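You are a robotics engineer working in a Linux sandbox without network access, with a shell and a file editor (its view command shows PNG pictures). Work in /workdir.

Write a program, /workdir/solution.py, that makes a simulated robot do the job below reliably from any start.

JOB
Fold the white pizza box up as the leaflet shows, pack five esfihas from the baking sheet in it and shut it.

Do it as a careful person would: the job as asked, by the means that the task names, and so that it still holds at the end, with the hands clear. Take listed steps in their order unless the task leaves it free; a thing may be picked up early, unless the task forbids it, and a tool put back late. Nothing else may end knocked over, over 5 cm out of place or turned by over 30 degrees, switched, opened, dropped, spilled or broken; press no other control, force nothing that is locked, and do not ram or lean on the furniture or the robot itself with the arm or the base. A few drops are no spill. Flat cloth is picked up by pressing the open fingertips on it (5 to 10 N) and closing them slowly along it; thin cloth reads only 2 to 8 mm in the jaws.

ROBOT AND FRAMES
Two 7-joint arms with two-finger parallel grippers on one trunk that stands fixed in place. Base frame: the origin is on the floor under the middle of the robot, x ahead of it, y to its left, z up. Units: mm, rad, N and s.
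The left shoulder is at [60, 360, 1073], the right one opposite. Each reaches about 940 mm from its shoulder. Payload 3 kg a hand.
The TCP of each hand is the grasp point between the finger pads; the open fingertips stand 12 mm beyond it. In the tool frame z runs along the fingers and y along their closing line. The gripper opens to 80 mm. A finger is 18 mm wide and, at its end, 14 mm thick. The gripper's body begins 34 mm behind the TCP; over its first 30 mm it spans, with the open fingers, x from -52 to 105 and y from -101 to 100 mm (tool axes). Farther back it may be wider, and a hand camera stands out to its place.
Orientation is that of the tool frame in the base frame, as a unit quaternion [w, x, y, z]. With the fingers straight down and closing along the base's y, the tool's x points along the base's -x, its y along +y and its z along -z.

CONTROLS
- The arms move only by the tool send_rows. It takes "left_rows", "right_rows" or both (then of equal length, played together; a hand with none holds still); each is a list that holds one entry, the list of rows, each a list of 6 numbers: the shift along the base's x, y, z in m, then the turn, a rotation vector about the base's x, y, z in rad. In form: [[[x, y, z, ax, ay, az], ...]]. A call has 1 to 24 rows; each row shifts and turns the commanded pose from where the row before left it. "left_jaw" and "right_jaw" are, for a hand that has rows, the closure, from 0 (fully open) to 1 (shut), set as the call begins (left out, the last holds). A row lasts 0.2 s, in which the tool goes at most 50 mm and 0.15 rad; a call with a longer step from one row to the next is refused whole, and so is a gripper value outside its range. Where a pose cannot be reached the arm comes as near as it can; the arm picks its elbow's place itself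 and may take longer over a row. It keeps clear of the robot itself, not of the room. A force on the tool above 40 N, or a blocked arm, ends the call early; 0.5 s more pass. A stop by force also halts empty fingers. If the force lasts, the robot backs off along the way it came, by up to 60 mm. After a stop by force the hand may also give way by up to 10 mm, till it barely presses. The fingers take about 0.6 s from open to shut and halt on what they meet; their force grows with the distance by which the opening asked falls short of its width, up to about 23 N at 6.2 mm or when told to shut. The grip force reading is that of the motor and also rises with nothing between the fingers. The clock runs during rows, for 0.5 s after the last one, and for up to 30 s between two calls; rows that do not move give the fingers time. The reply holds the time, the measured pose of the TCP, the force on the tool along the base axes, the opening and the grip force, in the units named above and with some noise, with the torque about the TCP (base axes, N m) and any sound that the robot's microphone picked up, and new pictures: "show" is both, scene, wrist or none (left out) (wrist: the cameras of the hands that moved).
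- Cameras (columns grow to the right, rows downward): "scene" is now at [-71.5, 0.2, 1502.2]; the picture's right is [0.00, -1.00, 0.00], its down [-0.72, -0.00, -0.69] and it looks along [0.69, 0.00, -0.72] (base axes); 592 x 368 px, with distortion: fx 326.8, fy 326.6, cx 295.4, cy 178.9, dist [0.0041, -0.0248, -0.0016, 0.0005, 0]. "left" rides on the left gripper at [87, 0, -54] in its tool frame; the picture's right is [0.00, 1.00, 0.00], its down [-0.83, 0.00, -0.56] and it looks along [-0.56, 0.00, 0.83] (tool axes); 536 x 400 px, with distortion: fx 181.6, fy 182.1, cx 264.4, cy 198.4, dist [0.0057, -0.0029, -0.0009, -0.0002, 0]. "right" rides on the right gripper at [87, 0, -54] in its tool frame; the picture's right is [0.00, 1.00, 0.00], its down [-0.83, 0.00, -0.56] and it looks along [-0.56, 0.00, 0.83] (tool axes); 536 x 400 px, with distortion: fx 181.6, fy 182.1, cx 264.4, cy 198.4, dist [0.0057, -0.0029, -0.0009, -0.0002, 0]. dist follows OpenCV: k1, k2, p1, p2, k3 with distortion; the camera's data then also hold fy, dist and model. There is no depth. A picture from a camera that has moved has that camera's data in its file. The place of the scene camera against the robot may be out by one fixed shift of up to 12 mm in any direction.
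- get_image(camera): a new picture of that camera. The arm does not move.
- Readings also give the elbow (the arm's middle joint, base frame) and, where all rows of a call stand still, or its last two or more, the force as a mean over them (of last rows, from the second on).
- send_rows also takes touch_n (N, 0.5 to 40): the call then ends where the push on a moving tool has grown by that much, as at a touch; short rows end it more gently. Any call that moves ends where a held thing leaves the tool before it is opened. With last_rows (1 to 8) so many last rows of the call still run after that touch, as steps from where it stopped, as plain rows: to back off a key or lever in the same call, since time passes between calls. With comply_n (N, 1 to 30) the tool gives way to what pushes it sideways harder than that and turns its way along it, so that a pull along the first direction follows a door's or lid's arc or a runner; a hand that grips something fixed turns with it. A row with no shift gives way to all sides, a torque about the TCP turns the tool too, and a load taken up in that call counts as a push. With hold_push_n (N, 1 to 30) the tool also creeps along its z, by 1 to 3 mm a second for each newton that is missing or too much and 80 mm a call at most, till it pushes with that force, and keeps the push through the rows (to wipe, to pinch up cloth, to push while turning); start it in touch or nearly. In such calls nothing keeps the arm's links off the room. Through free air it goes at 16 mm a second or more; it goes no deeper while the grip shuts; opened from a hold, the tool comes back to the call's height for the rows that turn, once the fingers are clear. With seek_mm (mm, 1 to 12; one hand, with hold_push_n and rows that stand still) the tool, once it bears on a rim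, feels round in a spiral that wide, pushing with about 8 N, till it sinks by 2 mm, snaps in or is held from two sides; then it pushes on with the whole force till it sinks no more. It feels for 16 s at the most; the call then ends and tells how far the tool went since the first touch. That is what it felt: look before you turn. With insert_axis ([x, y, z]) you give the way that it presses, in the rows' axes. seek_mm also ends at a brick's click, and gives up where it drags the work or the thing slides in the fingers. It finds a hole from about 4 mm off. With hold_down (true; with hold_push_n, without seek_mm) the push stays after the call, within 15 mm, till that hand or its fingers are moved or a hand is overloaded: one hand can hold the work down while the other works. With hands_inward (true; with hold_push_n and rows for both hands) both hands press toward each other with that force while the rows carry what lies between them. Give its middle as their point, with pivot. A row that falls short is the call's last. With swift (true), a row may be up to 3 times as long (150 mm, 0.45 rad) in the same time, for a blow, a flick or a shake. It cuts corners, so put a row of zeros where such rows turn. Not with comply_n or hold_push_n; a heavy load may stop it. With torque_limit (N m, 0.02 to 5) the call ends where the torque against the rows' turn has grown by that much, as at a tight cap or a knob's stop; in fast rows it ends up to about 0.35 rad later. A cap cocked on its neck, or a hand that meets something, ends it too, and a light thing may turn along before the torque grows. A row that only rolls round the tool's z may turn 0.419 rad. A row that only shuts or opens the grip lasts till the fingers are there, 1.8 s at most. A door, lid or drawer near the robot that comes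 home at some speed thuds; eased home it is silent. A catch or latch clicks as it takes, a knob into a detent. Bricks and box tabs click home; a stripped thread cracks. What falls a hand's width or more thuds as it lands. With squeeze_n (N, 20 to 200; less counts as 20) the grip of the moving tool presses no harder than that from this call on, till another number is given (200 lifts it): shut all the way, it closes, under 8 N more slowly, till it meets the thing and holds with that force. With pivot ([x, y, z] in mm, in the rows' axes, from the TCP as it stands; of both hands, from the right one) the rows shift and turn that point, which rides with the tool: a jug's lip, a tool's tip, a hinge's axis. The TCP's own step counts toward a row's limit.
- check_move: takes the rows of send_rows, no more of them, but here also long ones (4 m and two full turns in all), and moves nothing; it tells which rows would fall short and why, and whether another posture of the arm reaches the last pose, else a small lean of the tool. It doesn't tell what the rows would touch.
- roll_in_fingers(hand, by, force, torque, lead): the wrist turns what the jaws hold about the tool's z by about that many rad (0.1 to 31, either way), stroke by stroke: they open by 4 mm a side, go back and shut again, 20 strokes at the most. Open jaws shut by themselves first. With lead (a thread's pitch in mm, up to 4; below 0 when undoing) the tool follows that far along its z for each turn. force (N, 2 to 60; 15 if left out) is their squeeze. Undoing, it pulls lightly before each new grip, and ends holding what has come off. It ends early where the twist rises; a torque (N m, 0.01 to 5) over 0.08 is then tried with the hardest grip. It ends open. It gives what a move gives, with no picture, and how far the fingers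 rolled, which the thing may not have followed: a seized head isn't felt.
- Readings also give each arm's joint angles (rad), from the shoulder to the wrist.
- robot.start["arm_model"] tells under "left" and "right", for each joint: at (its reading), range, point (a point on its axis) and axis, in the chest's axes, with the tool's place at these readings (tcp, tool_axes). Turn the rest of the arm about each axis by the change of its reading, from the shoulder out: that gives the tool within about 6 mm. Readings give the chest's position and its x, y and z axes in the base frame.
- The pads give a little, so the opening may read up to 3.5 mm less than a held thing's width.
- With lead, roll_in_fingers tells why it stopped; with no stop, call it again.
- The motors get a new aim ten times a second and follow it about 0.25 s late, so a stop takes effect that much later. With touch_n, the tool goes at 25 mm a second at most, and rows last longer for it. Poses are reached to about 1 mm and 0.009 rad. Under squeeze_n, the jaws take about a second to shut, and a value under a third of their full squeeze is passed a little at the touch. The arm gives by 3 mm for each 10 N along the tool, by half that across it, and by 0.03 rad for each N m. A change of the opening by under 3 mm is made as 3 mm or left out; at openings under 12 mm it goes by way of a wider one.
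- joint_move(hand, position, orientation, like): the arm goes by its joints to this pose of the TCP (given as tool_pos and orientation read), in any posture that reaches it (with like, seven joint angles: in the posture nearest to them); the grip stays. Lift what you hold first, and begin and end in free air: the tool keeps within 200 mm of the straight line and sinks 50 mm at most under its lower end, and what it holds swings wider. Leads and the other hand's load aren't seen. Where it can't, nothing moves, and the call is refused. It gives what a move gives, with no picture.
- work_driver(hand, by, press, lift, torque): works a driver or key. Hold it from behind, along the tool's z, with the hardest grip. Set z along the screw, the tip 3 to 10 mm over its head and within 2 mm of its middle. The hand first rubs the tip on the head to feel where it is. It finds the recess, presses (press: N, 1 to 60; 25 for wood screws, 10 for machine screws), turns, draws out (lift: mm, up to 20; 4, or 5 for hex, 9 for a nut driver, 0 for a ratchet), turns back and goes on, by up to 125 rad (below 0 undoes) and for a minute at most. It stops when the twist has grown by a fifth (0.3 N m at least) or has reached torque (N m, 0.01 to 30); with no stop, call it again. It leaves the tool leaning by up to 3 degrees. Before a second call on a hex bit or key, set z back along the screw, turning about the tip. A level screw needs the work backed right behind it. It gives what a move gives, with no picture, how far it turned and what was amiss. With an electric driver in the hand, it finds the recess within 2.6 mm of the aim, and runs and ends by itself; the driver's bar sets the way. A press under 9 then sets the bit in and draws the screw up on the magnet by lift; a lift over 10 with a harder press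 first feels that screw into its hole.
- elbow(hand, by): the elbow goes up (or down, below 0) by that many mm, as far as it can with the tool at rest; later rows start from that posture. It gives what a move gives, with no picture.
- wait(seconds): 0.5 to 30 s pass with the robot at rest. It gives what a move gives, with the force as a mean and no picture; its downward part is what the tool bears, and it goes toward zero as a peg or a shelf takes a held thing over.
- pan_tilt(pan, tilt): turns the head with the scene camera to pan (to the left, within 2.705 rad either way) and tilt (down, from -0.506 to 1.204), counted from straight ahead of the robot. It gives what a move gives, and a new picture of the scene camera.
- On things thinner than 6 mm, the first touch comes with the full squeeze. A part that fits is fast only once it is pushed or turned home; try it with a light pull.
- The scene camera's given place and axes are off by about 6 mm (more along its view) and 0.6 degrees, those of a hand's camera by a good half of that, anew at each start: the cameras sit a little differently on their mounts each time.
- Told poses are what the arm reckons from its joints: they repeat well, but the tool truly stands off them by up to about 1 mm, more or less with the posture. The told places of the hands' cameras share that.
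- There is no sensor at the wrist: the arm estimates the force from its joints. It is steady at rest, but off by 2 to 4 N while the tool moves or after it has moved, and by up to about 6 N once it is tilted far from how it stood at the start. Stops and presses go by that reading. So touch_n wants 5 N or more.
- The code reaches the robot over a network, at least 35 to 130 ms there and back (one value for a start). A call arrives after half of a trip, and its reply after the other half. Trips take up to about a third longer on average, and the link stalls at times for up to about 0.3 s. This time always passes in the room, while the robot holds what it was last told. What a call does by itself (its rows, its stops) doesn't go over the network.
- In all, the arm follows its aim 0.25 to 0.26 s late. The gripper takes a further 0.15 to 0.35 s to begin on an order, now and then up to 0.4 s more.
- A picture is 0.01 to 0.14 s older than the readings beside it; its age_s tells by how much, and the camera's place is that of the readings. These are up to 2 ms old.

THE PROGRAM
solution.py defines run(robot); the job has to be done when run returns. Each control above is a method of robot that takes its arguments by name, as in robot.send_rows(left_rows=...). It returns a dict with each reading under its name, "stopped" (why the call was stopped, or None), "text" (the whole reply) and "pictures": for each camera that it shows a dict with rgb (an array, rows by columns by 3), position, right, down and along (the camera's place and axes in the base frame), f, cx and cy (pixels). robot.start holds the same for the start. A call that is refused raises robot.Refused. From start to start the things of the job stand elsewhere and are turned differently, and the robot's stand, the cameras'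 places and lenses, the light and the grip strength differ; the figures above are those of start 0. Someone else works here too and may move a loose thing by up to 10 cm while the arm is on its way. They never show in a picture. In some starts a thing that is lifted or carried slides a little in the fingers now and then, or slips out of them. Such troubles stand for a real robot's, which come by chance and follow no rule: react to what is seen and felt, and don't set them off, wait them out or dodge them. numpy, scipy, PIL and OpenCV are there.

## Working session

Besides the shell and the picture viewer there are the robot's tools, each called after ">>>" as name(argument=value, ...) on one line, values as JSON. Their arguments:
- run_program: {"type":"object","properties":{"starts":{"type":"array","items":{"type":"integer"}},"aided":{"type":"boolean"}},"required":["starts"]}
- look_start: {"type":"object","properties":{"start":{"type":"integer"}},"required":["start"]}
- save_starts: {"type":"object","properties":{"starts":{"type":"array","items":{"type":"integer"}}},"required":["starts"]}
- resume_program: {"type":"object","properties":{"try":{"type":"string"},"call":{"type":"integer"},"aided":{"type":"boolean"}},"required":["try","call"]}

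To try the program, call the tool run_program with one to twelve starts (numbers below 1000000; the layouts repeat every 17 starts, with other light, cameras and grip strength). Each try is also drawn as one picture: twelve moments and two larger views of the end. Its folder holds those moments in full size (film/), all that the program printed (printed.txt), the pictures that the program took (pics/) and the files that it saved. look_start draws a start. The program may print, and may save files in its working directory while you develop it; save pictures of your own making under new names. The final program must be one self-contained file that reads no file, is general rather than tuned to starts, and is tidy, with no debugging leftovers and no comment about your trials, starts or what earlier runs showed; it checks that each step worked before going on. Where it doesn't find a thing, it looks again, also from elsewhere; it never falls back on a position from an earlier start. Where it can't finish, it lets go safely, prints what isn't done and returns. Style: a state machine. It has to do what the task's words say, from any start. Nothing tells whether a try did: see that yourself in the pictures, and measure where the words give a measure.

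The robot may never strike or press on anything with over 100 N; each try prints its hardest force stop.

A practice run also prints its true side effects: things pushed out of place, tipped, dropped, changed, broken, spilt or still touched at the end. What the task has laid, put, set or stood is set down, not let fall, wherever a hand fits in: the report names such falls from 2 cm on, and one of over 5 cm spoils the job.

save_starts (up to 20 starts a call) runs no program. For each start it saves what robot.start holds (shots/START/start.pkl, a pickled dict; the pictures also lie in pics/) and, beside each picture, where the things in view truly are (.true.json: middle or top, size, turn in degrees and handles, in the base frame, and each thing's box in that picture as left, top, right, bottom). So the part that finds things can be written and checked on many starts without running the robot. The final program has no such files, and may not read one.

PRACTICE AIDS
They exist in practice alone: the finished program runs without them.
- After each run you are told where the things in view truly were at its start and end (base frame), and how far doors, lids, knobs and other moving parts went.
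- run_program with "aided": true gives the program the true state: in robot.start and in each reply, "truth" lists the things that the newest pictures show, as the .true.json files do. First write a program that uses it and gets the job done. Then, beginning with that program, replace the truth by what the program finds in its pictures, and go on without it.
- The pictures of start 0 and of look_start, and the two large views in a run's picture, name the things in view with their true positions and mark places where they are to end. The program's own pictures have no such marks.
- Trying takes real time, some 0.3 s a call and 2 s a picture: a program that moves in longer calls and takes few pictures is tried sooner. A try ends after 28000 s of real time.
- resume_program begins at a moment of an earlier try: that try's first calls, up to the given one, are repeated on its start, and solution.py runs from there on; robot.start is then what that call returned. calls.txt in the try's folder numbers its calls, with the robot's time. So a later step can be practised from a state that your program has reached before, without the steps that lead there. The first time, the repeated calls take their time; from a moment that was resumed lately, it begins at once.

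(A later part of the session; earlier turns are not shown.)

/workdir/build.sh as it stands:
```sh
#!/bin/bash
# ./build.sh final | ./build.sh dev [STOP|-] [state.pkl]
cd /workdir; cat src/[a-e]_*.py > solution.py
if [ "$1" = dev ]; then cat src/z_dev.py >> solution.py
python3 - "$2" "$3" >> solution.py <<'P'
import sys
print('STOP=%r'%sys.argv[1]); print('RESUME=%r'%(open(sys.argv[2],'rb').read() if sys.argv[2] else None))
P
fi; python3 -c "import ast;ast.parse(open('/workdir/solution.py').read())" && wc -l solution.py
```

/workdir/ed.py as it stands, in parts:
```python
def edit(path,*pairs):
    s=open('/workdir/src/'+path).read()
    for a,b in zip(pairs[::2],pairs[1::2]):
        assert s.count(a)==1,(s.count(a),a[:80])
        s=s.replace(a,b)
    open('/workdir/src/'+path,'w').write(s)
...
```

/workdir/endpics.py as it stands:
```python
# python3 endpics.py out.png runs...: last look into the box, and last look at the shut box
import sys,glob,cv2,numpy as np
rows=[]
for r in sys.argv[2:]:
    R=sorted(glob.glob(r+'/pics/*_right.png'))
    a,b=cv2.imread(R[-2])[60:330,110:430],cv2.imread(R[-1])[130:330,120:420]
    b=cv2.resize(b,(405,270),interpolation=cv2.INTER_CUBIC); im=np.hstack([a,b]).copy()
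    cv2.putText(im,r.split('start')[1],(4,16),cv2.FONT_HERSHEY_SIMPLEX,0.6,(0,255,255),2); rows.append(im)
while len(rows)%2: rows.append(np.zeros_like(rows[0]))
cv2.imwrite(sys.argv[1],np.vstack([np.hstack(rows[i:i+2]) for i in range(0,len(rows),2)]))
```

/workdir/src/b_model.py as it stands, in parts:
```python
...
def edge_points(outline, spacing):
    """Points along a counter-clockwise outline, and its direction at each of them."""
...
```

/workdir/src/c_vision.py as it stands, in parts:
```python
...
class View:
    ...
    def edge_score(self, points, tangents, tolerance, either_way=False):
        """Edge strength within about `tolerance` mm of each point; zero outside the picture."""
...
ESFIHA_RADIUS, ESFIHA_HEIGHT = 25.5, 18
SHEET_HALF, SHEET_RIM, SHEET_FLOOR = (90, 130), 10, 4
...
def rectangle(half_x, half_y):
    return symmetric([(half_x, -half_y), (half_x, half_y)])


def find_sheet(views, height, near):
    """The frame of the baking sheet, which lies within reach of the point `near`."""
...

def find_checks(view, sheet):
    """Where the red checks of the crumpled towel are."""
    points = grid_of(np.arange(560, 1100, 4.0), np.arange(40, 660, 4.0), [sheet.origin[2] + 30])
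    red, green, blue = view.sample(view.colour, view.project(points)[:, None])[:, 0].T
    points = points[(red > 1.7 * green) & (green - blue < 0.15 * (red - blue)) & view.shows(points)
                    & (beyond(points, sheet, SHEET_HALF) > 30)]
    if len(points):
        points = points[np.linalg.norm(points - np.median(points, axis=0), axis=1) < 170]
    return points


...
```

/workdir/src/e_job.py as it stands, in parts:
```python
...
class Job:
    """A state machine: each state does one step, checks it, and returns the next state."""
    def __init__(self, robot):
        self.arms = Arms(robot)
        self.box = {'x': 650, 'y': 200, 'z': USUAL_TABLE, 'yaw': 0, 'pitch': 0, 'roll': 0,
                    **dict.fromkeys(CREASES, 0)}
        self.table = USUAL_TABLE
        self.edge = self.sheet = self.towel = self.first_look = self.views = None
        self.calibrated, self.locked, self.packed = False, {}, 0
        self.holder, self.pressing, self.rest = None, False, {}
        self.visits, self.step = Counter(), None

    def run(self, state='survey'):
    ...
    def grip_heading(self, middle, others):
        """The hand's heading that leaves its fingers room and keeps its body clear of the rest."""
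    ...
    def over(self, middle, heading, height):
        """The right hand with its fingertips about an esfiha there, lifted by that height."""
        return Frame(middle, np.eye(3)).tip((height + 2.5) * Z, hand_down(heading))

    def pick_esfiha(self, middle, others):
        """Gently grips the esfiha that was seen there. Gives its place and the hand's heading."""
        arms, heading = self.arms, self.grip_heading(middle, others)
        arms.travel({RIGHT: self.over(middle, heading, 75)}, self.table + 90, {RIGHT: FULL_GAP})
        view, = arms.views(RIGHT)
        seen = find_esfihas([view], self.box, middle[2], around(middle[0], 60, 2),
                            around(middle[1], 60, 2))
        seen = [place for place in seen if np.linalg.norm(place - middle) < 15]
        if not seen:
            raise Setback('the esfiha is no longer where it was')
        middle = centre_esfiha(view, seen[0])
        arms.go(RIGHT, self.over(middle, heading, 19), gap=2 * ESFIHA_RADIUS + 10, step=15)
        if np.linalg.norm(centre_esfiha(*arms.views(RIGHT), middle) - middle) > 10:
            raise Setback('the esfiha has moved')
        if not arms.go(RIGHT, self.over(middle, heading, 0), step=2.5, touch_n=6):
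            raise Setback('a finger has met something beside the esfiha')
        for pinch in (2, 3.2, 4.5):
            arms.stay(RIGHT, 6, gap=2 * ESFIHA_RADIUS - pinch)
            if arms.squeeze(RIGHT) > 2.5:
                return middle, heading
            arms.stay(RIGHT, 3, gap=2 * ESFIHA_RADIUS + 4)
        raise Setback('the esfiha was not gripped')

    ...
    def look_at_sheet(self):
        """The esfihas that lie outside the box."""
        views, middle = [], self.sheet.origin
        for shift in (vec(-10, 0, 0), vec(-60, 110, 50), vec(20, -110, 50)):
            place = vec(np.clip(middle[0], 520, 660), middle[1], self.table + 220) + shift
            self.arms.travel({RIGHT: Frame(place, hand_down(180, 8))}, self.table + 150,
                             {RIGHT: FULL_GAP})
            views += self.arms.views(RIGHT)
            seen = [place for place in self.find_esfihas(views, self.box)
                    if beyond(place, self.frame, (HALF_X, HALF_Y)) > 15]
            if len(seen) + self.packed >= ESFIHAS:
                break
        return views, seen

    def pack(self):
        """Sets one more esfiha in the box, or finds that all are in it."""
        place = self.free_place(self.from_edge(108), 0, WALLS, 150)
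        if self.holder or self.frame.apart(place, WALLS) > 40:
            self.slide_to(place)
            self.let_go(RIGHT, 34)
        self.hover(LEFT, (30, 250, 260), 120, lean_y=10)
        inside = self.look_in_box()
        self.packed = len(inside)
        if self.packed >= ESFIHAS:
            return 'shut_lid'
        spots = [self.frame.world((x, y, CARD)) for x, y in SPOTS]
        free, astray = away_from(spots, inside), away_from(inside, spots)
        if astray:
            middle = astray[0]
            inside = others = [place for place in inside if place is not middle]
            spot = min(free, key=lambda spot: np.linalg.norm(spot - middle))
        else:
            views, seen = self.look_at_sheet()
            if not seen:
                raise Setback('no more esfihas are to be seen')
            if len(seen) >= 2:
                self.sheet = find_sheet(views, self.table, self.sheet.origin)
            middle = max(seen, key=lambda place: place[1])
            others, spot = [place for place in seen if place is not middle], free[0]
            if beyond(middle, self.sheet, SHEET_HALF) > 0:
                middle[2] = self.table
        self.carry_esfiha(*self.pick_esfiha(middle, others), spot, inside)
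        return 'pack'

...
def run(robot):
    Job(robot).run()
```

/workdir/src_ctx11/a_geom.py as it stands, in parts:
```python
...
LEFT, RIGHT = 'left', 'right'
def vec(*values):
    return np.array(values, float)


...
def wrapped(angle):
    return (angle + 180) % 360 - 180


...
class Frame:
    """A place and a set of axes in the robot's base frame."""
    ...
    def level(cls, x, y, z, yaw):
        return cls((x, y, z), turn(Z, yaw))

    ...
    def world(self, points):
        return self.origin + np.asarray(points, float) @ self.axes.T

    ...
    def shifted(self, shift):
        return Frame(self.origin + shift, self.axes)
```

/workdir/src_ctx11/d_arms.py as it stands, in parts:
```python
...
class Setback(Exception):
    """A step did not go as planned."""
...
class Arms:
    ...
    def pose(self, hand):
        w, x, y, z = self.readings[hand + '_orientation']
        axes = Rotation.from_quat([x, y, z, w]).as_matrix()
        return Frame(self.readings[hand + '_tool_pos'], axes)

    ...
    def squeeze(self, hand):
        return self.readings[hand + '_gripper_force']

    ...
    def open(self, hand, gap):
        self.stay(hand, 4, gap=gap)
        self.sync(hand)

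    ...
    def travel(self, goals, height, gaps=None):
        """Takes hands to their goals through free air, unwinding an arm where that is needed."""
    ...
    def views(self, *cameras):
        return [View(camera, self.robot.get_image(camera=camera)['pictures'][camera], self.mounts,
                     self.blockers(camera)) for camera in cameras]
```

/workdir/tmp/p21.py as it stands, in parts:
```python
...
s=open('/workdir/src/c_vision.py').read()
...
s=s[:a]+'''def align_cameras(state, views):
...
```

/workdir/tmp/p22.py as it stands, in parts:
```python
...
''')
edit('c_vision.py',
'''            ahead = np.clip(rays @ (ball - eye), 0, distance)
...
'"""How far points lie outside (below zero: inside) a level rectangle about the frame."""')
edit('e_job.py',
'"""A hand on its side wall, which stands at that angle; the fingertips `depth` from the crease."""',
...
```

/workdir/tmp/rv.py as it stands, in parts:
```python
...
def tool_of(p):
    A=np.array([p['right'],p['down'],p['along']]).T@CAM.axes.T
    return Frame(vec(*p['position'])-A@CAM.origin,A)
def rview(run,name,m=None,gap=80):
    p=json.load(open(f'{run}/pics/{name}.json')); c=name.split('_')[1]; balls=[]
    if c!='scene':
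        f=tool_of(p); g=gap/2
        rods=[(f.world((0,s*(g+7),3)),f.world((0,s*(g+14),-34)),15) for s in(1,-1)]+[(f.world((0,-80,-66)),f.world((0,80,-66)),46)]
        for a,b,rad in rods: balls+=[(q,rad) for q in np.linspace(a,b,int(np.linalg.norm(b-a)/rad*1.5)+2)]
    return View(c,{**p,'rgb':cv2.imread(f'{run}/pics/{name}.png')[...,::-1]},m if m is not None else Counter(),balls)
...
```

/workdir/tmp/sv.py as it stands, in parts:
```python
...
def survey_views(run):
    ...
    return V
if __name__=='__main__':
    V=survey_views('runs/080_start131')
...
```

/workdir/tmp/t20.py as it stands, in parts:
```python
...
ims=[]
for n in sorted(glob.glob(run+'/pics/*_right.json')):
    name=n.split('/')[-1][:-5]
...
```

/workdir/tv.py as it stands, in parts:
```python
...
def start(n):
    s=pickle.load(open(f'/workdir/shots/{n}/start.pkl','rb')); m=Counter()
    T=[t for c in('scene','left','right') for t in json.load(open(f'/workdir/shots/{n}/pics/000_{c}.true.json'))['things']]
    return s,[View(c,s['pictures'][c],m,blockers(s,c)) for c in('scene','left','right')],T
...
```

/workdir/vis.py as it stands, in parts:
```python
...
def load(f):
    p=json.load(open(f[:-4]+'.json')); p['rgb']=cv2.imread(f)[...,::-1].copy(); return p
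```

View /workdir/tmp/a.png

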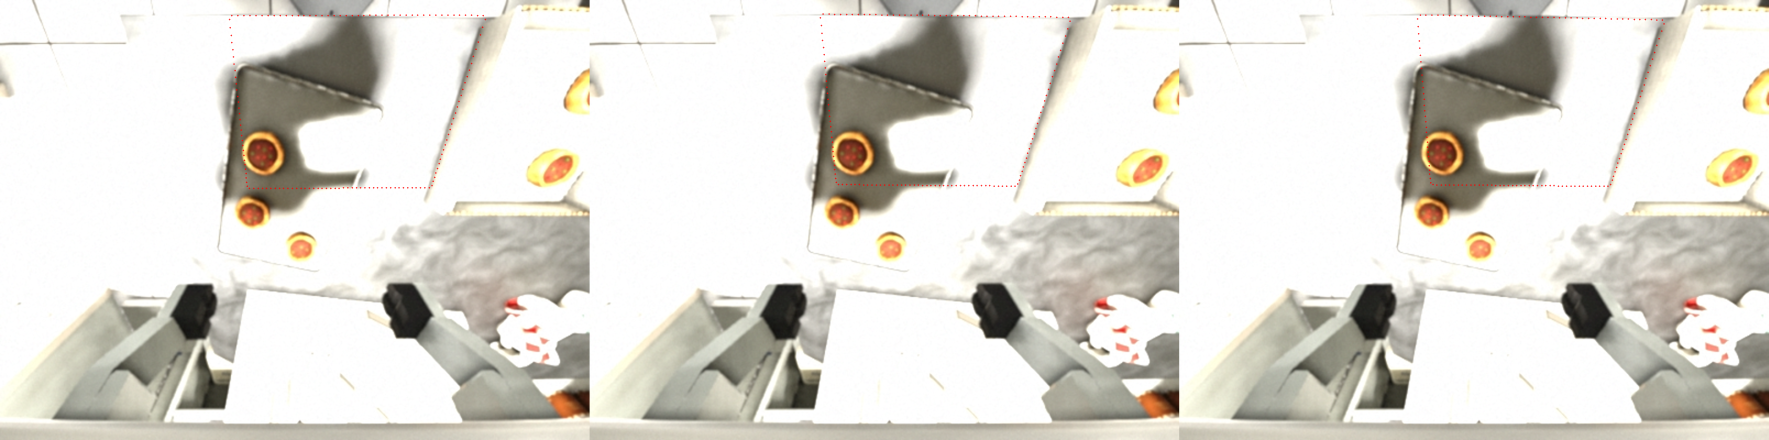

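```bash
cd /workdir; cat > tmp/t23.py <<'EOF'
from rv import *
from sv import survey_views
from multiprocessing import Pool
def sheet_score(views, sheet, tol):
    points, tangents = edge_points(rectangle(*SHEET_HALF), 14)
    return sum(view.edge_score(sheet.world(points) + (SHEET_RIM - 2) * Z, tangents @ sheet.axes.T, tol, True).sum() for view in views)
def work(run):
    cv2.setNumThreads(1)
    n=int(run.split('start')[1]); s,_,T=start(n%17)
    t=[t for t in T if 'sheet' in t['name']][0]; c=t.get('centre',t.get('middle',t.get('top')))
    true=Frame.level(c[0],c[1],740,t.get('yaw',t.get('turn')))
    V=survey_views(run); s0=find_sheet(V,740,true.origin+vec(10,-10,0))
    out=f"{run} true {true.origin[:2]} {true.yaw:.0f} survey off {s0.origin[:2]-true.origin[:2]} {wrapped(2*(s0.yaw-true.yaw))/2:.0f} |"
    rng=np.random.default_rng(n)
    for f in sorted(glob.glob(run+'/pics/*_right.json')):
        name=f.split('/')[-1][:-5]
        if not 270<int(name[:3])<420: continue
        tl=tool_of(json.load(open(f)))
        if abs(tl.origin[2]-960)>3 or abs(wrapped(tl.yaw-180))>3: continue
        m=Counter({('right',i):rng.normal()*(1.5 if i<3 else .25) for i in range(6)})
        v=rview(run,name,m); s=find_sheet([v],740,true.origin)
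        bad=np.linalg.norm(s.origin-true.origin)>20
        moved=true.shifted(vec(*rng.choice([-1,1],2)*(18,18),0))
        out+=f" {'BAD' if bad else ''}{sheet_score([v],s,4):.0f}/{sheet_score([v],s0,4):.0f}/{sheet_score([v],moved,4):.0f}"
    return out
if __name__=='__main__':
    runs=[r for r in sorted(glob.glob('runs/08[13]_*')) if not r.endswith('1021')]
    with Pool(4) as p:
        for o in p.imap(work,runs): print(o,flush=True)
EOF
python3 - <<'EOF'
import json
print([t for t in json.load(open('/workdir/shots/12/pics/000_scene.true.json'))['things'] if 'sheet' in t['name']])
EOF
nproc; timeout 560 python3 tmp/t23.py
```

```text
[{'name': 'baking sheet', 'centre': [645.0, -153.0, 745.0], 'size': [180.0, 260.0, 10.0], 'yaw': -104.0, 'tilt': 0, 'foot_top_z': [740.0, 750.0], 'box': [325, 158, 385, 219]}]
2
runs/081_start1005 true [ 661. -194.] 128 survey off [-0.5 -1. ] 0 | 57/56/35 59/53/17 49/43/25 55/57/16 60/56/26
runs/081_start1006 true [605. -23.] 107 survey off [1.  0.5] -1 | 53/41/11 56/55/4 62/61/3 60/60/5 61/61/4
runs/081_start1007 true [ 598. -107.] -82 survey off [-2.  2.] 0 | 56/60/12 55/56/21 60/61/17 58/60/10 59/56/21 60/61/9
runs/081_start1008 true [ 638. -118.] 139 survey off [ 2.5 -1. ] 0 | 43/46/33 62/62/30 49/54/25 59/58/29 49/58/28
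runs/081_start1009 true [ 618. -240.] -77 survey off [1. 2.] -1 | 59/56/22 61/43/10 60/58/12 61/59/23 61/61/19multiprocessing.pool.RemoteTraceback: 
"""
Traceback (most recent call last):
  File "/workdir/tmp/t23.py", line 10, in work
    t=[t for t in T if 'sheet' in t['name']][0]; c=t.get('centre',t.get('middle',t.get('top')))
      ~~~~~~~~~~~~~~~~~~~~~~~~~~~~~~~~~~~~~~^^^
IndexError: list index out of range
"""

The above exception was the direct cause of the following exception:

Traceback (most recent call last):
  File "/workdir/tmp/t23.py", line 29, in <module>
    for o in p.imap(work,runs): print(o,flush=True)
             ~~~~~~^^^^^^^^^^^
IndexError: list index out of range
```

```bash
cd /workdir; python3 endpics.py tmp/b.png runs/083_start1014 runs/083_start1016 runs/083_start1017 runs/083_start1018 runs/083_start1019 runs/083_start1020
```

```text
(no output)
```

```bash
cd /workdir; python3 - <<'EOF'
s=open('tmp/t23.py').read()
s=s.replace("""    t=[t for t in T if 'sheet' in t['name']][0]; c=t.get('centre',t.get('middle',t.get('top')))
    true=Frame.level(c[0],c[1],740,t.get('yaw',t.get('turn')))
""","""    t=[t for t in T if 'sheet' in t['name']]
    if t: true=Frame.level(*t[0]['centre'][:2],740,t[0]['yaw'])
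    else: true=find_sheet(survey_views(run),740,vec(630,-130,740))
""").replace("if not r.endswith('1021')]","if not r.endswith('1021')][5:]").replace("Pool(4)","Pool(2)")
open('tmp/t23.py','w').write(s)
EOF
timeout 560 python3 tmp/t23.py
```

```text
runs/081_start1010 true [699.  -98.5] 174 survey off [-0.5 -1. ] 0 | 59/47/17 55/54/16 54/36/20 56/57/11 58/45/28
runs/081_start1011 true [ 604. -148.] -156 survey off [-0.5  5. ] -1 | 61/55/35 59/49/20 60/56/17 60/56/4 61/54/4 58/50/27
runs/081_start1012 true [ 619. -143.] -104 survey off [-3.5 -2.5] -2 | 39/37/8 42/50/8 41/41/12 43/47/9 42/40/5 43/46/8
runs/081_start1013 true [ 674. -158.] -166 survey off [ 2.5 -1. ] 0 | 59/55/22 60/60/10 61/61/16 58/55/15 61/60/13 49/59/19
runs/083_start1014 true [ 638. -160.] 104 survey off [-6.5  0.5] 0 | 56/51/23 59/54/22 58/55/20 42/51/11 61/52/10
runs/083_start1015 true [ 645. -153.] -104 survey off [1.  0.5] 0 | 36/27/18 46/44/4 32/21/17 38/36/3 37/27/19 33/31/8 35/34/7 34/31/8 34/34/9
runs/083_start1016 true [ 638. -156.] 5 survey off [-0.5 -4. ] 1 | 55/59/9 59/57/10 60/55/23 61/61/13 59/59/9
runs/083_start1017 true [ 648. -214.] 108 survey off [-3.5  3.5] -1 | 42/45/23 41/45/11 45/36/12 43/39/27 46/39/8
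runs/083_start1018 true [ 567.  -101.5] 66 survey off [1.  0.5] 0 | 55/57/10 59/56/28 58/54/27 56/57/18 59/60/8
runs/083_start1019 true [ 613. -169.] 147 survey off [-0.5  9.5] 0 | 46/43/19 46/48/30 47/46/20 47/48/29 43/41/14 47/47/19
runs/083_start1020 true [ 661. -145.] 135 survey off [-5.  2.] -1 | 61/54/26 60/52/36 61/42/27 62/56/37 62/58/25
```

View /workdir/tmp/b.png

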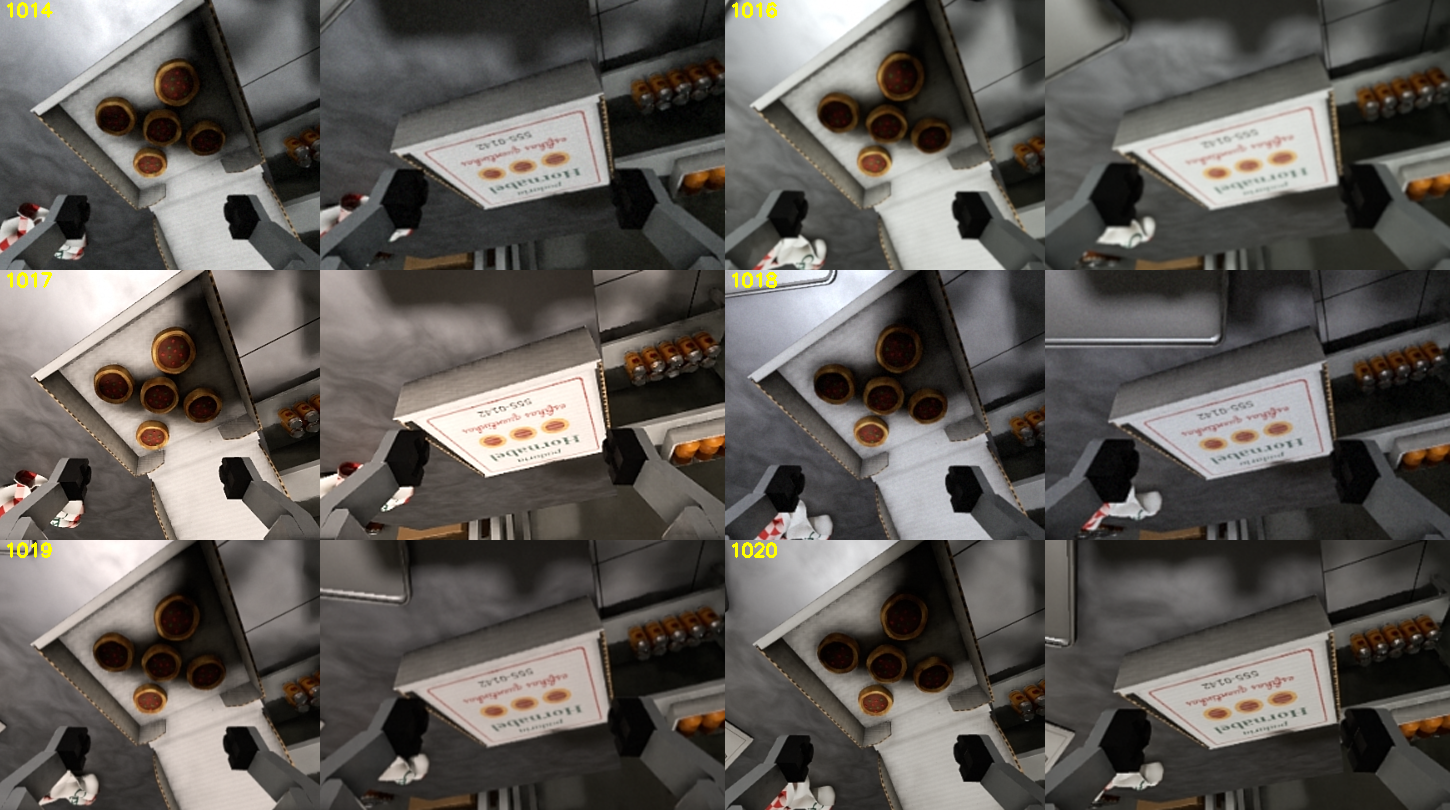

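```bash
cd /workdir; cp -r src src_ctx12; cat ed.py; python3 - <<'EOF'
from ed import *
edit('c_vision.py','''def find_checks(view, sheet):''','''def sheet_support(views, sheet):
    """The share of the sheet's rim that lies on edges in the views."""
    points, tangents = edge_points(rectangle(*SHEET_HALF), 14)
    rim = sheet.world(points + (SHEET_RIM - 2) * Z)
    return np.mean([view.edge_score(rim, tangents @ sheet.axes.T, 4, True) for view in views])


def find_checks(view, sheet):''')
edit('e_job.py','''        self.calibrated, self.locked, self.packed = False, {}, 0
''','''        self.calibrated, self.locked, self.packed, self.snags = False, {}, 0, []
''','''        arms, heading = self.arms, self.grip_heading(middle, others)
        arms.travel({RIGHT: self.over(middle, heading, 75)}''','''        arms, heading = self.arms, self.grip_heading(middle, others + self.snags)
        arms.travel({RIGHT: self.over(middle, heading, 75)}''','''step=2.5, touch_n=6):
            raise Setback('a finger has met something beside the esfiha')
''','''step=2.5, touch_n=6):
            self.snags += [arms.pose(RIGHT).world(side * (ESFIHA_RADIUS + 18) * Y)
                           for side in (1, -1)]
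            raise Setback('a finger has met something beside the esfiha')
''','''            if arms.squeeze(RIGHT) > 2.5:
                return middle, heading
''','''            if arms.squeeze(RIGHT) > 2.5:
                self.snags = []
                return middle, heading
''','''        """The esfihas that lie outside the box."""
''','''        """The esfihas that lie outside the box. Also notes if the sheet has clearly been moved."""
''','''                break
        return views, seen
''','''                break
        sheet = find_sheet(views, self.table, middle)
        if sheet_support(views, sheet) > sheet_support(views, self.sheet) + 0.3:
            self.sheet = sheet
        return seen
''','''            views, seen = self.look_at_sheet()
''','''            seen = self.look_at_sheet()
''','''            if len(seen) >= 2:
                self.sheet = find_sheet(views, self.table, self.sheet.origin)
''','','''                middle[2] = self.table
''','''                middle[2] -= SHEET_FLOOR / 2
''')
EOF
cat > tmp/t21.py <<'EOF'
from rv import *
class R: 
    start={h+k:v for h in('left','right') for k,v in(('_tool_pos',[0,0,0]),('_orientation',[1,0,0,0]))}
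j=Job(R); j.box.update(x=555,y=150,yaw=0)
for sx,sy,yaw in((645,-153,76),(549,-80,180)):
  j.sheet=Frame.level(sx,sy,740,yaw)
  for m,o in((vec(677,-204,744),[]),(vec(590,-184,744),[vec(677,-204,744)]),(vec(736,-134,744),[vec(677,-204,744)])):
    sn=[];hs=[]
    for k in range(6):
        h=j.grip_heading(m,o+sn); hs.append(int(h)); sn+=[j.over(m,h,5).world(s*(ESFIHA_RADIUS+18)*Y) for s in(1,-1)]
    print(hs)
EOF
python3 tmp/t21.py; sed -n '/def tidy_towel/,/def far_side/p' src/e_job.py
```

```text
def edit(path,*pairs):
    s=open('/workdir/src/'+path).read()
    for a,b in zip(pairs[::2],pairs[1::2]):
        assert s.count(a)==1,(s.count(a),a[:80])
        s=s.replace(a,b)
    open('/workdir/src/'+path,'w').write(s)
def method(path,name,new):
    "replace a method (or top-level def) by name"
    import re
    s=open('/workdir/src/'+path).read()
    m=re.search(r'^( *)def %s\(.*?(?=^\1(?:def |@|# -----)|^(?:def|class) |^# ------|\Z)'%name,s,re.S|re.M); assert m,name
    tail='\n\n\n' if m.group(0).endswith('\n\n\n') else '\n\n'
    open('/workdir/src/'+path,'w').write(s[:m.start()]+(new.strip('\n')+tail if new else '')+s[m.end():])
[220, 290, 170, 250, 140, 200]
[220, 290, 170, 250, 140, 200]
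[200, 300, 160, 250, 180, 190]
[180, 300, 240, 210, 150, 270]
[180, 300, 230, 150, 270, 200]
[180, 290, 230, 150, 260, 200]
    def tidy_towel(self):
        """If the towel has come along with the blank, draws it gently back to its place."""
        arms = self.arms
        if self.towel is None:
            return 'far_side'
        arms.travel({LEFT: Frame((600, 330, self.table + 290), hand_down(180, 8))},
                    self.table + 200, {LEFT: FULL_GAP})
        checks = find_checks(*arms.views(LEFT), self.sheet)
        if len(checks) < 20 or np.linalg.norm(self.towel - checks.mean(axis=0)) < 45:
            return 'far_side'
        if self.visits['tidy_towel'] > 2:
            return 'put_back'
        self.hold_near()
        start, end = (Frame((x, y, self.table + 24), hand_down(0, -30))
                      for x, y, _ in (checks.mean(axis=0), self.towel))
        arms.travel({LEFT: start.shifted(80 * Z)}, self.table + 150, {LEFT: 70})
        arms.go(LEFT, start, step=15)
        arms.shut(LEFT)
        arms.go(LEFT, start.shifted(12 * Z), end.shifted(12 * Z), step=4, touch_n=7)
        arms.open(LEFT, 70)
        arms.shift(LEFT, vec(-20, 0, 100), step=25)
        self.look()
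        return 'tidy_towel'

    def put_back(self):
        """The towel will not come off without force, so the blank takes it back to its place."""
        print('The towel is caught on the card.')
        self.hold_near()
        first = self.first_look[1]
        start, goal = self.frame, Frame.level(first['x'], first['y'], self.table, first['yaw'])
        way = [start.towards(goal, share).shifted(4 * Z) for share in np.linspace(0, 1, 4)]
        with suppress(Setback):
            self.arms.go(RIGHT, *[side_grip(box, RIGHT, 55, 17) for box in way], step=8, twist=3)
        return 'stuck'

    def far_side(self):
```

```bash
cd /workdir; ./build.sh final; python3 -m py_compile solution.py; awk 'length>100' solution.py; cp solution.py tmp/final_v2.py
```

```text
1893 solution.py
```

>>> run_program(starts=[1015,1022,1023,1024,1025,1026,1027,1028,1029,1030,1031,1032])

```text
start 1015: the program ran to its end; ended at 797 s after 355 calls; force stops 0; side effects: none; picture: runs/084_start1015/film.png
truly, at the start (base frame, mm): white pizza box middle [641.0, 264.0, 741.0], turned 2.0 degrees; esfiha middle [677.0, -204.0, 753.0], turned 106.0 degrees; white pizza box inside top [641.0, 265.0, 743.0], turned 2.0 degrees; esfiha middle [593.0, -183.0, 753.0], turned -34.0 degrees; esfiha middle [735.0, -133.0, 753.0], turned 176.0 degrees; esfiha middle [656.0, -112.0, 753.0], turned 36.0 degrees; esfiha middle [576.0, -92.0, 753.0], turned -104.0 degrees; white pizza box left side middle [524.0, 260.0, 741.0], turned to 0.0 degrees (shut 90.0, open 0.0); white pizza box front wall middle [645.0, 141.0, 741.0], turned to -0.0 degrees (shut 90.0, open 0.0); baking sheet middle [645.0, -153.0, 745.0], turned -104.0 degrees; white pizza box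 left front ear middle [528.0, 137.0, 741.0], turned to 0.0 degrees (shut 90.0, open 0.0); white pizza box wall top middle [645.0, 118.0, 741.0], turned to 0.0 degrees (shut 90.0, open 0.0); white pizza box inner wall middle [646.0, 94.0, 741.0], turned to 0.0 degrees (shut 90.0, open 0.0); white pizza box back wall middle [638.0, 386.0, 741.0], turned to -0.0 degrees (shut 90.0, open 0.0); white pizza box right side middle [758.0, 267.0, 741.0], turned to 0.0 degrees (shut 90.0, open 0.0); white pizza box left back ear middle [521.0, 382.0, 741.0], turned to 0.0 degrees (shut 90.0, open 0.0)
truly, at the end (base frame, mm): white pizza box middle [564.0, 142.0, 741.0], turned 0.0 degrees; white pizza box inside top [564.0, 143.0, 743.0], turned 0.0 degrees; white pizza box wall top middle [565.0, 43.0, 783.0], turned to 83.0 degrees (shut 90.0, open 0.0); white pizza box left front ear middle [493.0, 43.0, 762.0], turned to 89.5 degrees (shut 90.0, open 0.0); white pizza box front wall middle [565.0, 40.0, 762.0], turned to 89.3 degrees (shut 90.0, open 0.0); white pizza box inner wall middle [565.0, 47.0, 763.0], turned to 96.0 degrees (shut 90.0, open 0.0); white pizza box lid flap middle [565.0, 50.0, 760.0], turned to 88.7 degrees (shut 90.0, open 0.0); white pizza box back wall middle [563.0, 243.0, 762.0], turned to 90.3 degrees (shut 90.0, open 0.0); white pizza box lid middle [564.0, 146.0, 779.0], turned to 91.6 degrees (shut 90.0, open 0.0); white pizza box left side middle [467.0, 141.0, 762.0], turned to 89.2 degrees (shut 90.0, open 0.0); white pizza box left lid wing middle [472.0, 143.0, 763.0], turned to 91.3 degrees (shut 90.0, open 0.0); baking sheet middle [645.0, -153.0, 745.0], turned -104.0 degrees; white pizza box right side middle [661.0, 142.0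, 762.0], turned to 89.1 degrees (shut 90.0, open 0.0); checked towel middle [924.0, 350.0, 760.0], its own corners [[879.0, 442.0, 742.0], [947.0, 456.0, 741.0], [1000.0, 414.0, 742.0], [867.0, 261.0, 766.0]], 21% lying open; leaflet middle [960.0, -32.0, 873.0], turned -98.0 degrees
truly, parts that move: white pizza box left side turns from 90 (shut) to 0 (open) degrees: 0 at the start, 0 to 140.9 on the way, 89.2 at the end; white pizza box front wall turns from 90 (shut) to 0 (open) degrees: -0 at the start, -0 to 91.6 on the way, 89.3 at the end; white pizza box left front ear turns from 90 (shut) to 0 (open) degrees: 0 at the start, -8.3 to 168.3 on the way, 89.5 at the end; white pizza box wall top turns from 90 (shut) to 0 (open) degrees: 0 at the start, 0 to 98.2 on the way, 83 at the end; white pizza box inner wall turns from 90 (shut) to 0 (open) degrees: 0 at the start, 0 to 106 on the way, 96 at the end; white pizza box back wall turns from 90 (shut) to 0 (open) degrees: -0 at the start, -3 to 90.6 on the way, 90.3 at the end; white pizza box right side turns from 90 (shut) to 0 (open) degrees: 0 at the start, 0 to 113.9 on the way, 89.1 at the end; white pizza box left back ear turns from 90 (shut) to 0 (open) degrees: 0 at the start, -8.5 to 170.8 on the way, 89.7 at the end
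pack: the esfiha has moved

start 1022: the program ran to its end; ended at 827 s after 365 calls; force stops 0; side effects: none; picture: runs/084_start1022/film.png
truly, at the start (base frame, mm): white pizza box middle [666.0, 277.0, 741.0], turned -21.0 degrees; esfiha middle [669.0, -135.0, 753.0], turned -162.0 degrees; white pizza box inside top [666.0, 278.0, 743.0], turned -21.0 degrees; esfiha middle [601.0, -187.0, 753.0], turned -22.0 degrees; esfiha middle [751.0, -178.0, 753.0], turned 128.0 degrees; esfiha middle [621.0, -278.0, 753.0], turned 48.0 degrees; esfiha middle [686.0, -228.0, 753.0], turned -92.0 degrees; white pizza box inner wall middle [606.0, 118.0, 741.0], turned to 0.0 degrees (shut 90.0, open 0.0); white pizza box wall top middle [614.0, 140.0, 741.0], turned to 0.0 degrees (shut 90.0, open 0.0); white pizza box front wall middle [623.0, 162.0, 741.0], turned to -0.0 degrees (shut 90.0, open 0.0); baking sheet middle [661.0, -194.0, 745.0], turned 128.0 degrees; white pizza box left front ear middle [513.0, 202.0, 741.0], turned to 0.0 degrees (shut 90.0, open 0.0); white pizza box right front ear middle [732.0, 120.0, 741.0], turned to 0.0 degrees (shut 90.0, open 0.0); white pizza box left side middle [556.0, 318.0, 741.0], turned to 0.0 degrees (shut 90.0, open 0.0); white pizza box right side middle [776.0, 235.0, 741.0], turned to 0.0 degrees (shut 90.0, open 0.0); white pizza box back wall middle [709.0, 391.0, 741.0], turned to 0.0 degrees (shut 90.0, open 0.0)
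truly, at the end (base frame, mm): white pizza box middle [566.0, 143.0, 741.0], turned 0.0 degrees; white pizza box inside top [566.0, 145.0, 743.0], turned 0.0 degrees; white pizza box wall top middle [566.0, 44.0, 783.0], turned to 81.3 degrees (shut 90.0, open 0.0); white pizza box left front ear middle [495.0, 45.0, 762.0], turned to 89.5 degrees (shut 90.0, open 0.0); white pizza box front wall middle [566.0, 41.0, 762.0], turned to 89.3 degrees (shut 90.0, open 0.0); white pizza box inner wall middle [566.0, 48.0, 763.0], turned to 97.6 degrees (shut 90.0, open 0.0); white pizza box lid flap middle [566.0, 52.0, 760.0], turned to 88.9 degrees (shut 90.0, open 0.0); white pizza box back wall middle [566.0, 244.0, 762.0], turned to 90.4 degrees (shut 90.0, open 0.0); white pizza box lid middle [566.0, 148.0, 779.0], turned to 91.6 degrees (shut 90.0, open 0.0); white pizza box left side middle [469.0, 143.0, 762.0], turned to 89.2 degrees (shut 90.0, open 0.0); white pizza box left lid wing middle [475.0, 145.0, 763.0], turned to 91.2 degrees (shut 90.0, open 0.0); white pizza box right lid wing middle [658.0, 145.0, 763.0], turned to 90.8 degrees (shut 90.0, open 0.0); white pizza box right side middle [663.0, 143.0, 762.0], turned to 89.1 degrees (shut 90.0, open 0.0); baking sheet middle [661.0, -194.0, 745.0], turned 128.0 degrees; checked towel middle [924.0, 299.0, 759.0], its own corners [[879.0, 392.0, 742.0], [946.0, 406.0, 741.0], [1000.0, 364.0, 742.0], [863.0, 210.0, 766.0]], 21% lying open; leaflet middle [969.0, -32.0, 873.0], turned -98.0 degrees
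truly, parts that move: white pizza box inner wall turns from 90 (shut) to 0 (open) degrees: 0 at the start, 0 to 111.1 on the way, 97.6 at the end; white pizza box wall top turns from 90 (shut) to 0 (open) degrees: 0 at the start, 0 to 98.2 on the way, 81.3 at the end; white pizza box front wall turns from 90 (shut) to 0 (open) degrees: -0 at the start, -0.1 to 91.6 on the way, 89.3 at the end; white pizza box left front ear turns from 90 (shut) to 0 (open) degrees: 0 at the start, -10.1 to 168.1 on the way, 89.5 at the end; white pizza box right front ear turns from 90 (shut) to 0 (open) degrees: 0 at the start, 0 to 166.3 on the way, 89.5 at the end; white pizza box left side turns from 90 (shut) to 0 (open) degrees: 0 at the start, 0 to 141.6 on the way, 89.2 at the end; white pizza box right side turns from 90 (shut) to 0 (open) degrees: 0 at the start, 0 to 115.6 on the way, 89.1 at the end; white pizza box back wall turns from 90 (shut) to 0 (open) degrees: 0 at the start, -2.9 to 90.6 on the way, 90.4 at the end

start 1023: the program ran to its end; ended at 857 s after 359 calls; force stops 0; side effects: none; picture: runs/084_start1023/film.png
truly, at the start (base frame, mm): white pizza box middle [639.0, 300.0, 742.0], turned -15.0 degrees; esfiha middle [696.0, -39.0, 753.0], turned 107.0 degrees; white pizza box inside top [639.0, 302.0, 744.0], turned -15.0 degrees; esfiha middle [552.0, 5.0, 753.0], turned -43.0 degrees; esfiha middle [539.0, -87.0, 753.0], turned 27.0 degrees; esfiha middle [634.0, 30.0, 753.0], turned 177.0 degrees; esfiha middle [617.0, -63.0, 753.0], turned -113.0 degrees; white pizza box left front ear middle [493.0, 211.0, 742.0], turned to 0.0 degrees (shut 90.0, open 0.0); white pizza box left side middle [526.0, 331.0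, 742.0], turned to 0.0 degrees (shut 90.0, open 0.0); baking sheet middle [605.0, -23.0, 745.0], turned 107.0 degrees; white pizza box front wall middle [607.0, 182.0, 742.0], turned to -0.0 degrees (shut 90.0, open 0.0); white pizza box wall top middle [600.0, 159.0, 742.0], turned to -0.0 degrees (shut 90.0, open 0.0); white pizza box inner wall middle [594.0, 136.0, 742.0], turned to -0.0 degrees (shut 90.0, open 0.0); leaflet middle [902.0, 16.0, 873.0], turned -93.0 degrees; white pizza box left back ear middle [559.0, 448.0, 742.0], turned to -0.0 degrees (shut 90.0, open 0.0); white pizza box back wall middle [671.0, 418.0, 742.0], turned to -0.0 degrees (shut 90.0, open 0.0)
truly, at the end (base frame, mm): white pizza box middle [519.0, 187.0, 741.0], turned -1.0 degrees; white pizza box inside top [519.0, 189.0, 743.0], turned -1.0 degrees; white pizza box wall top middle [518.0, 88.0, 783.0], turned to 81.7 degrees (shut 90.0, open 0.0); white pizza box left front ear middle [447.0, 89.0, 762.0], turned to 89.5 degrees (shut 90.0, open 0.0); white pizza box front wall middle [518.0, 85.0, 762.0], turned to 89.3 degrees (shut 90.0, open 0.0); white pizza box inner wall middle [518.0, 92.0, 763.0], turned to 97.2 degrees (shut 90.0, open 0.0); white pizza box lid flap middle [518.0, 95.0, 761.0], turned to 89.3 degrees (shut 90.0, open 0.0); white pizza box back wall middle [520.0, 288.0, 762.0], turned to 90.4 degrees (shut 90.0, open 0.0); baking sheet middle [605.0, -23.0, 745.0], turned 107.0 degrees; white pizza box lid middle [519.0, 191.0, 780.0], turned to 91.1 degrees (shut 90.0, open 0.0); white pizza box left lid wing middle [428.0, 190.0, 764.0], turned to 92.6 degrees (shut 90.0, open 0.0); white pizza box left side middle [422.0, 188.0, 762.0],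 turned to 89.1 degrees (shut 90.0, open 0.0); white pizza box right side middle [616.0, 186.0, 762.0], turned to 89.0 degrees (shut 90.0, open 0.0); checked towel middle [873.0, 400.0, 759.0], its own corners [[825.0, 491.0, 744.0], [895.0, 508.0, 742.0], [950.0, 464.0, 742.0], [817.0, 310.0, 766.0]], 21% lying open; leaflet middle [902.0, 16.0, 873.0], turned -93.0 degrees
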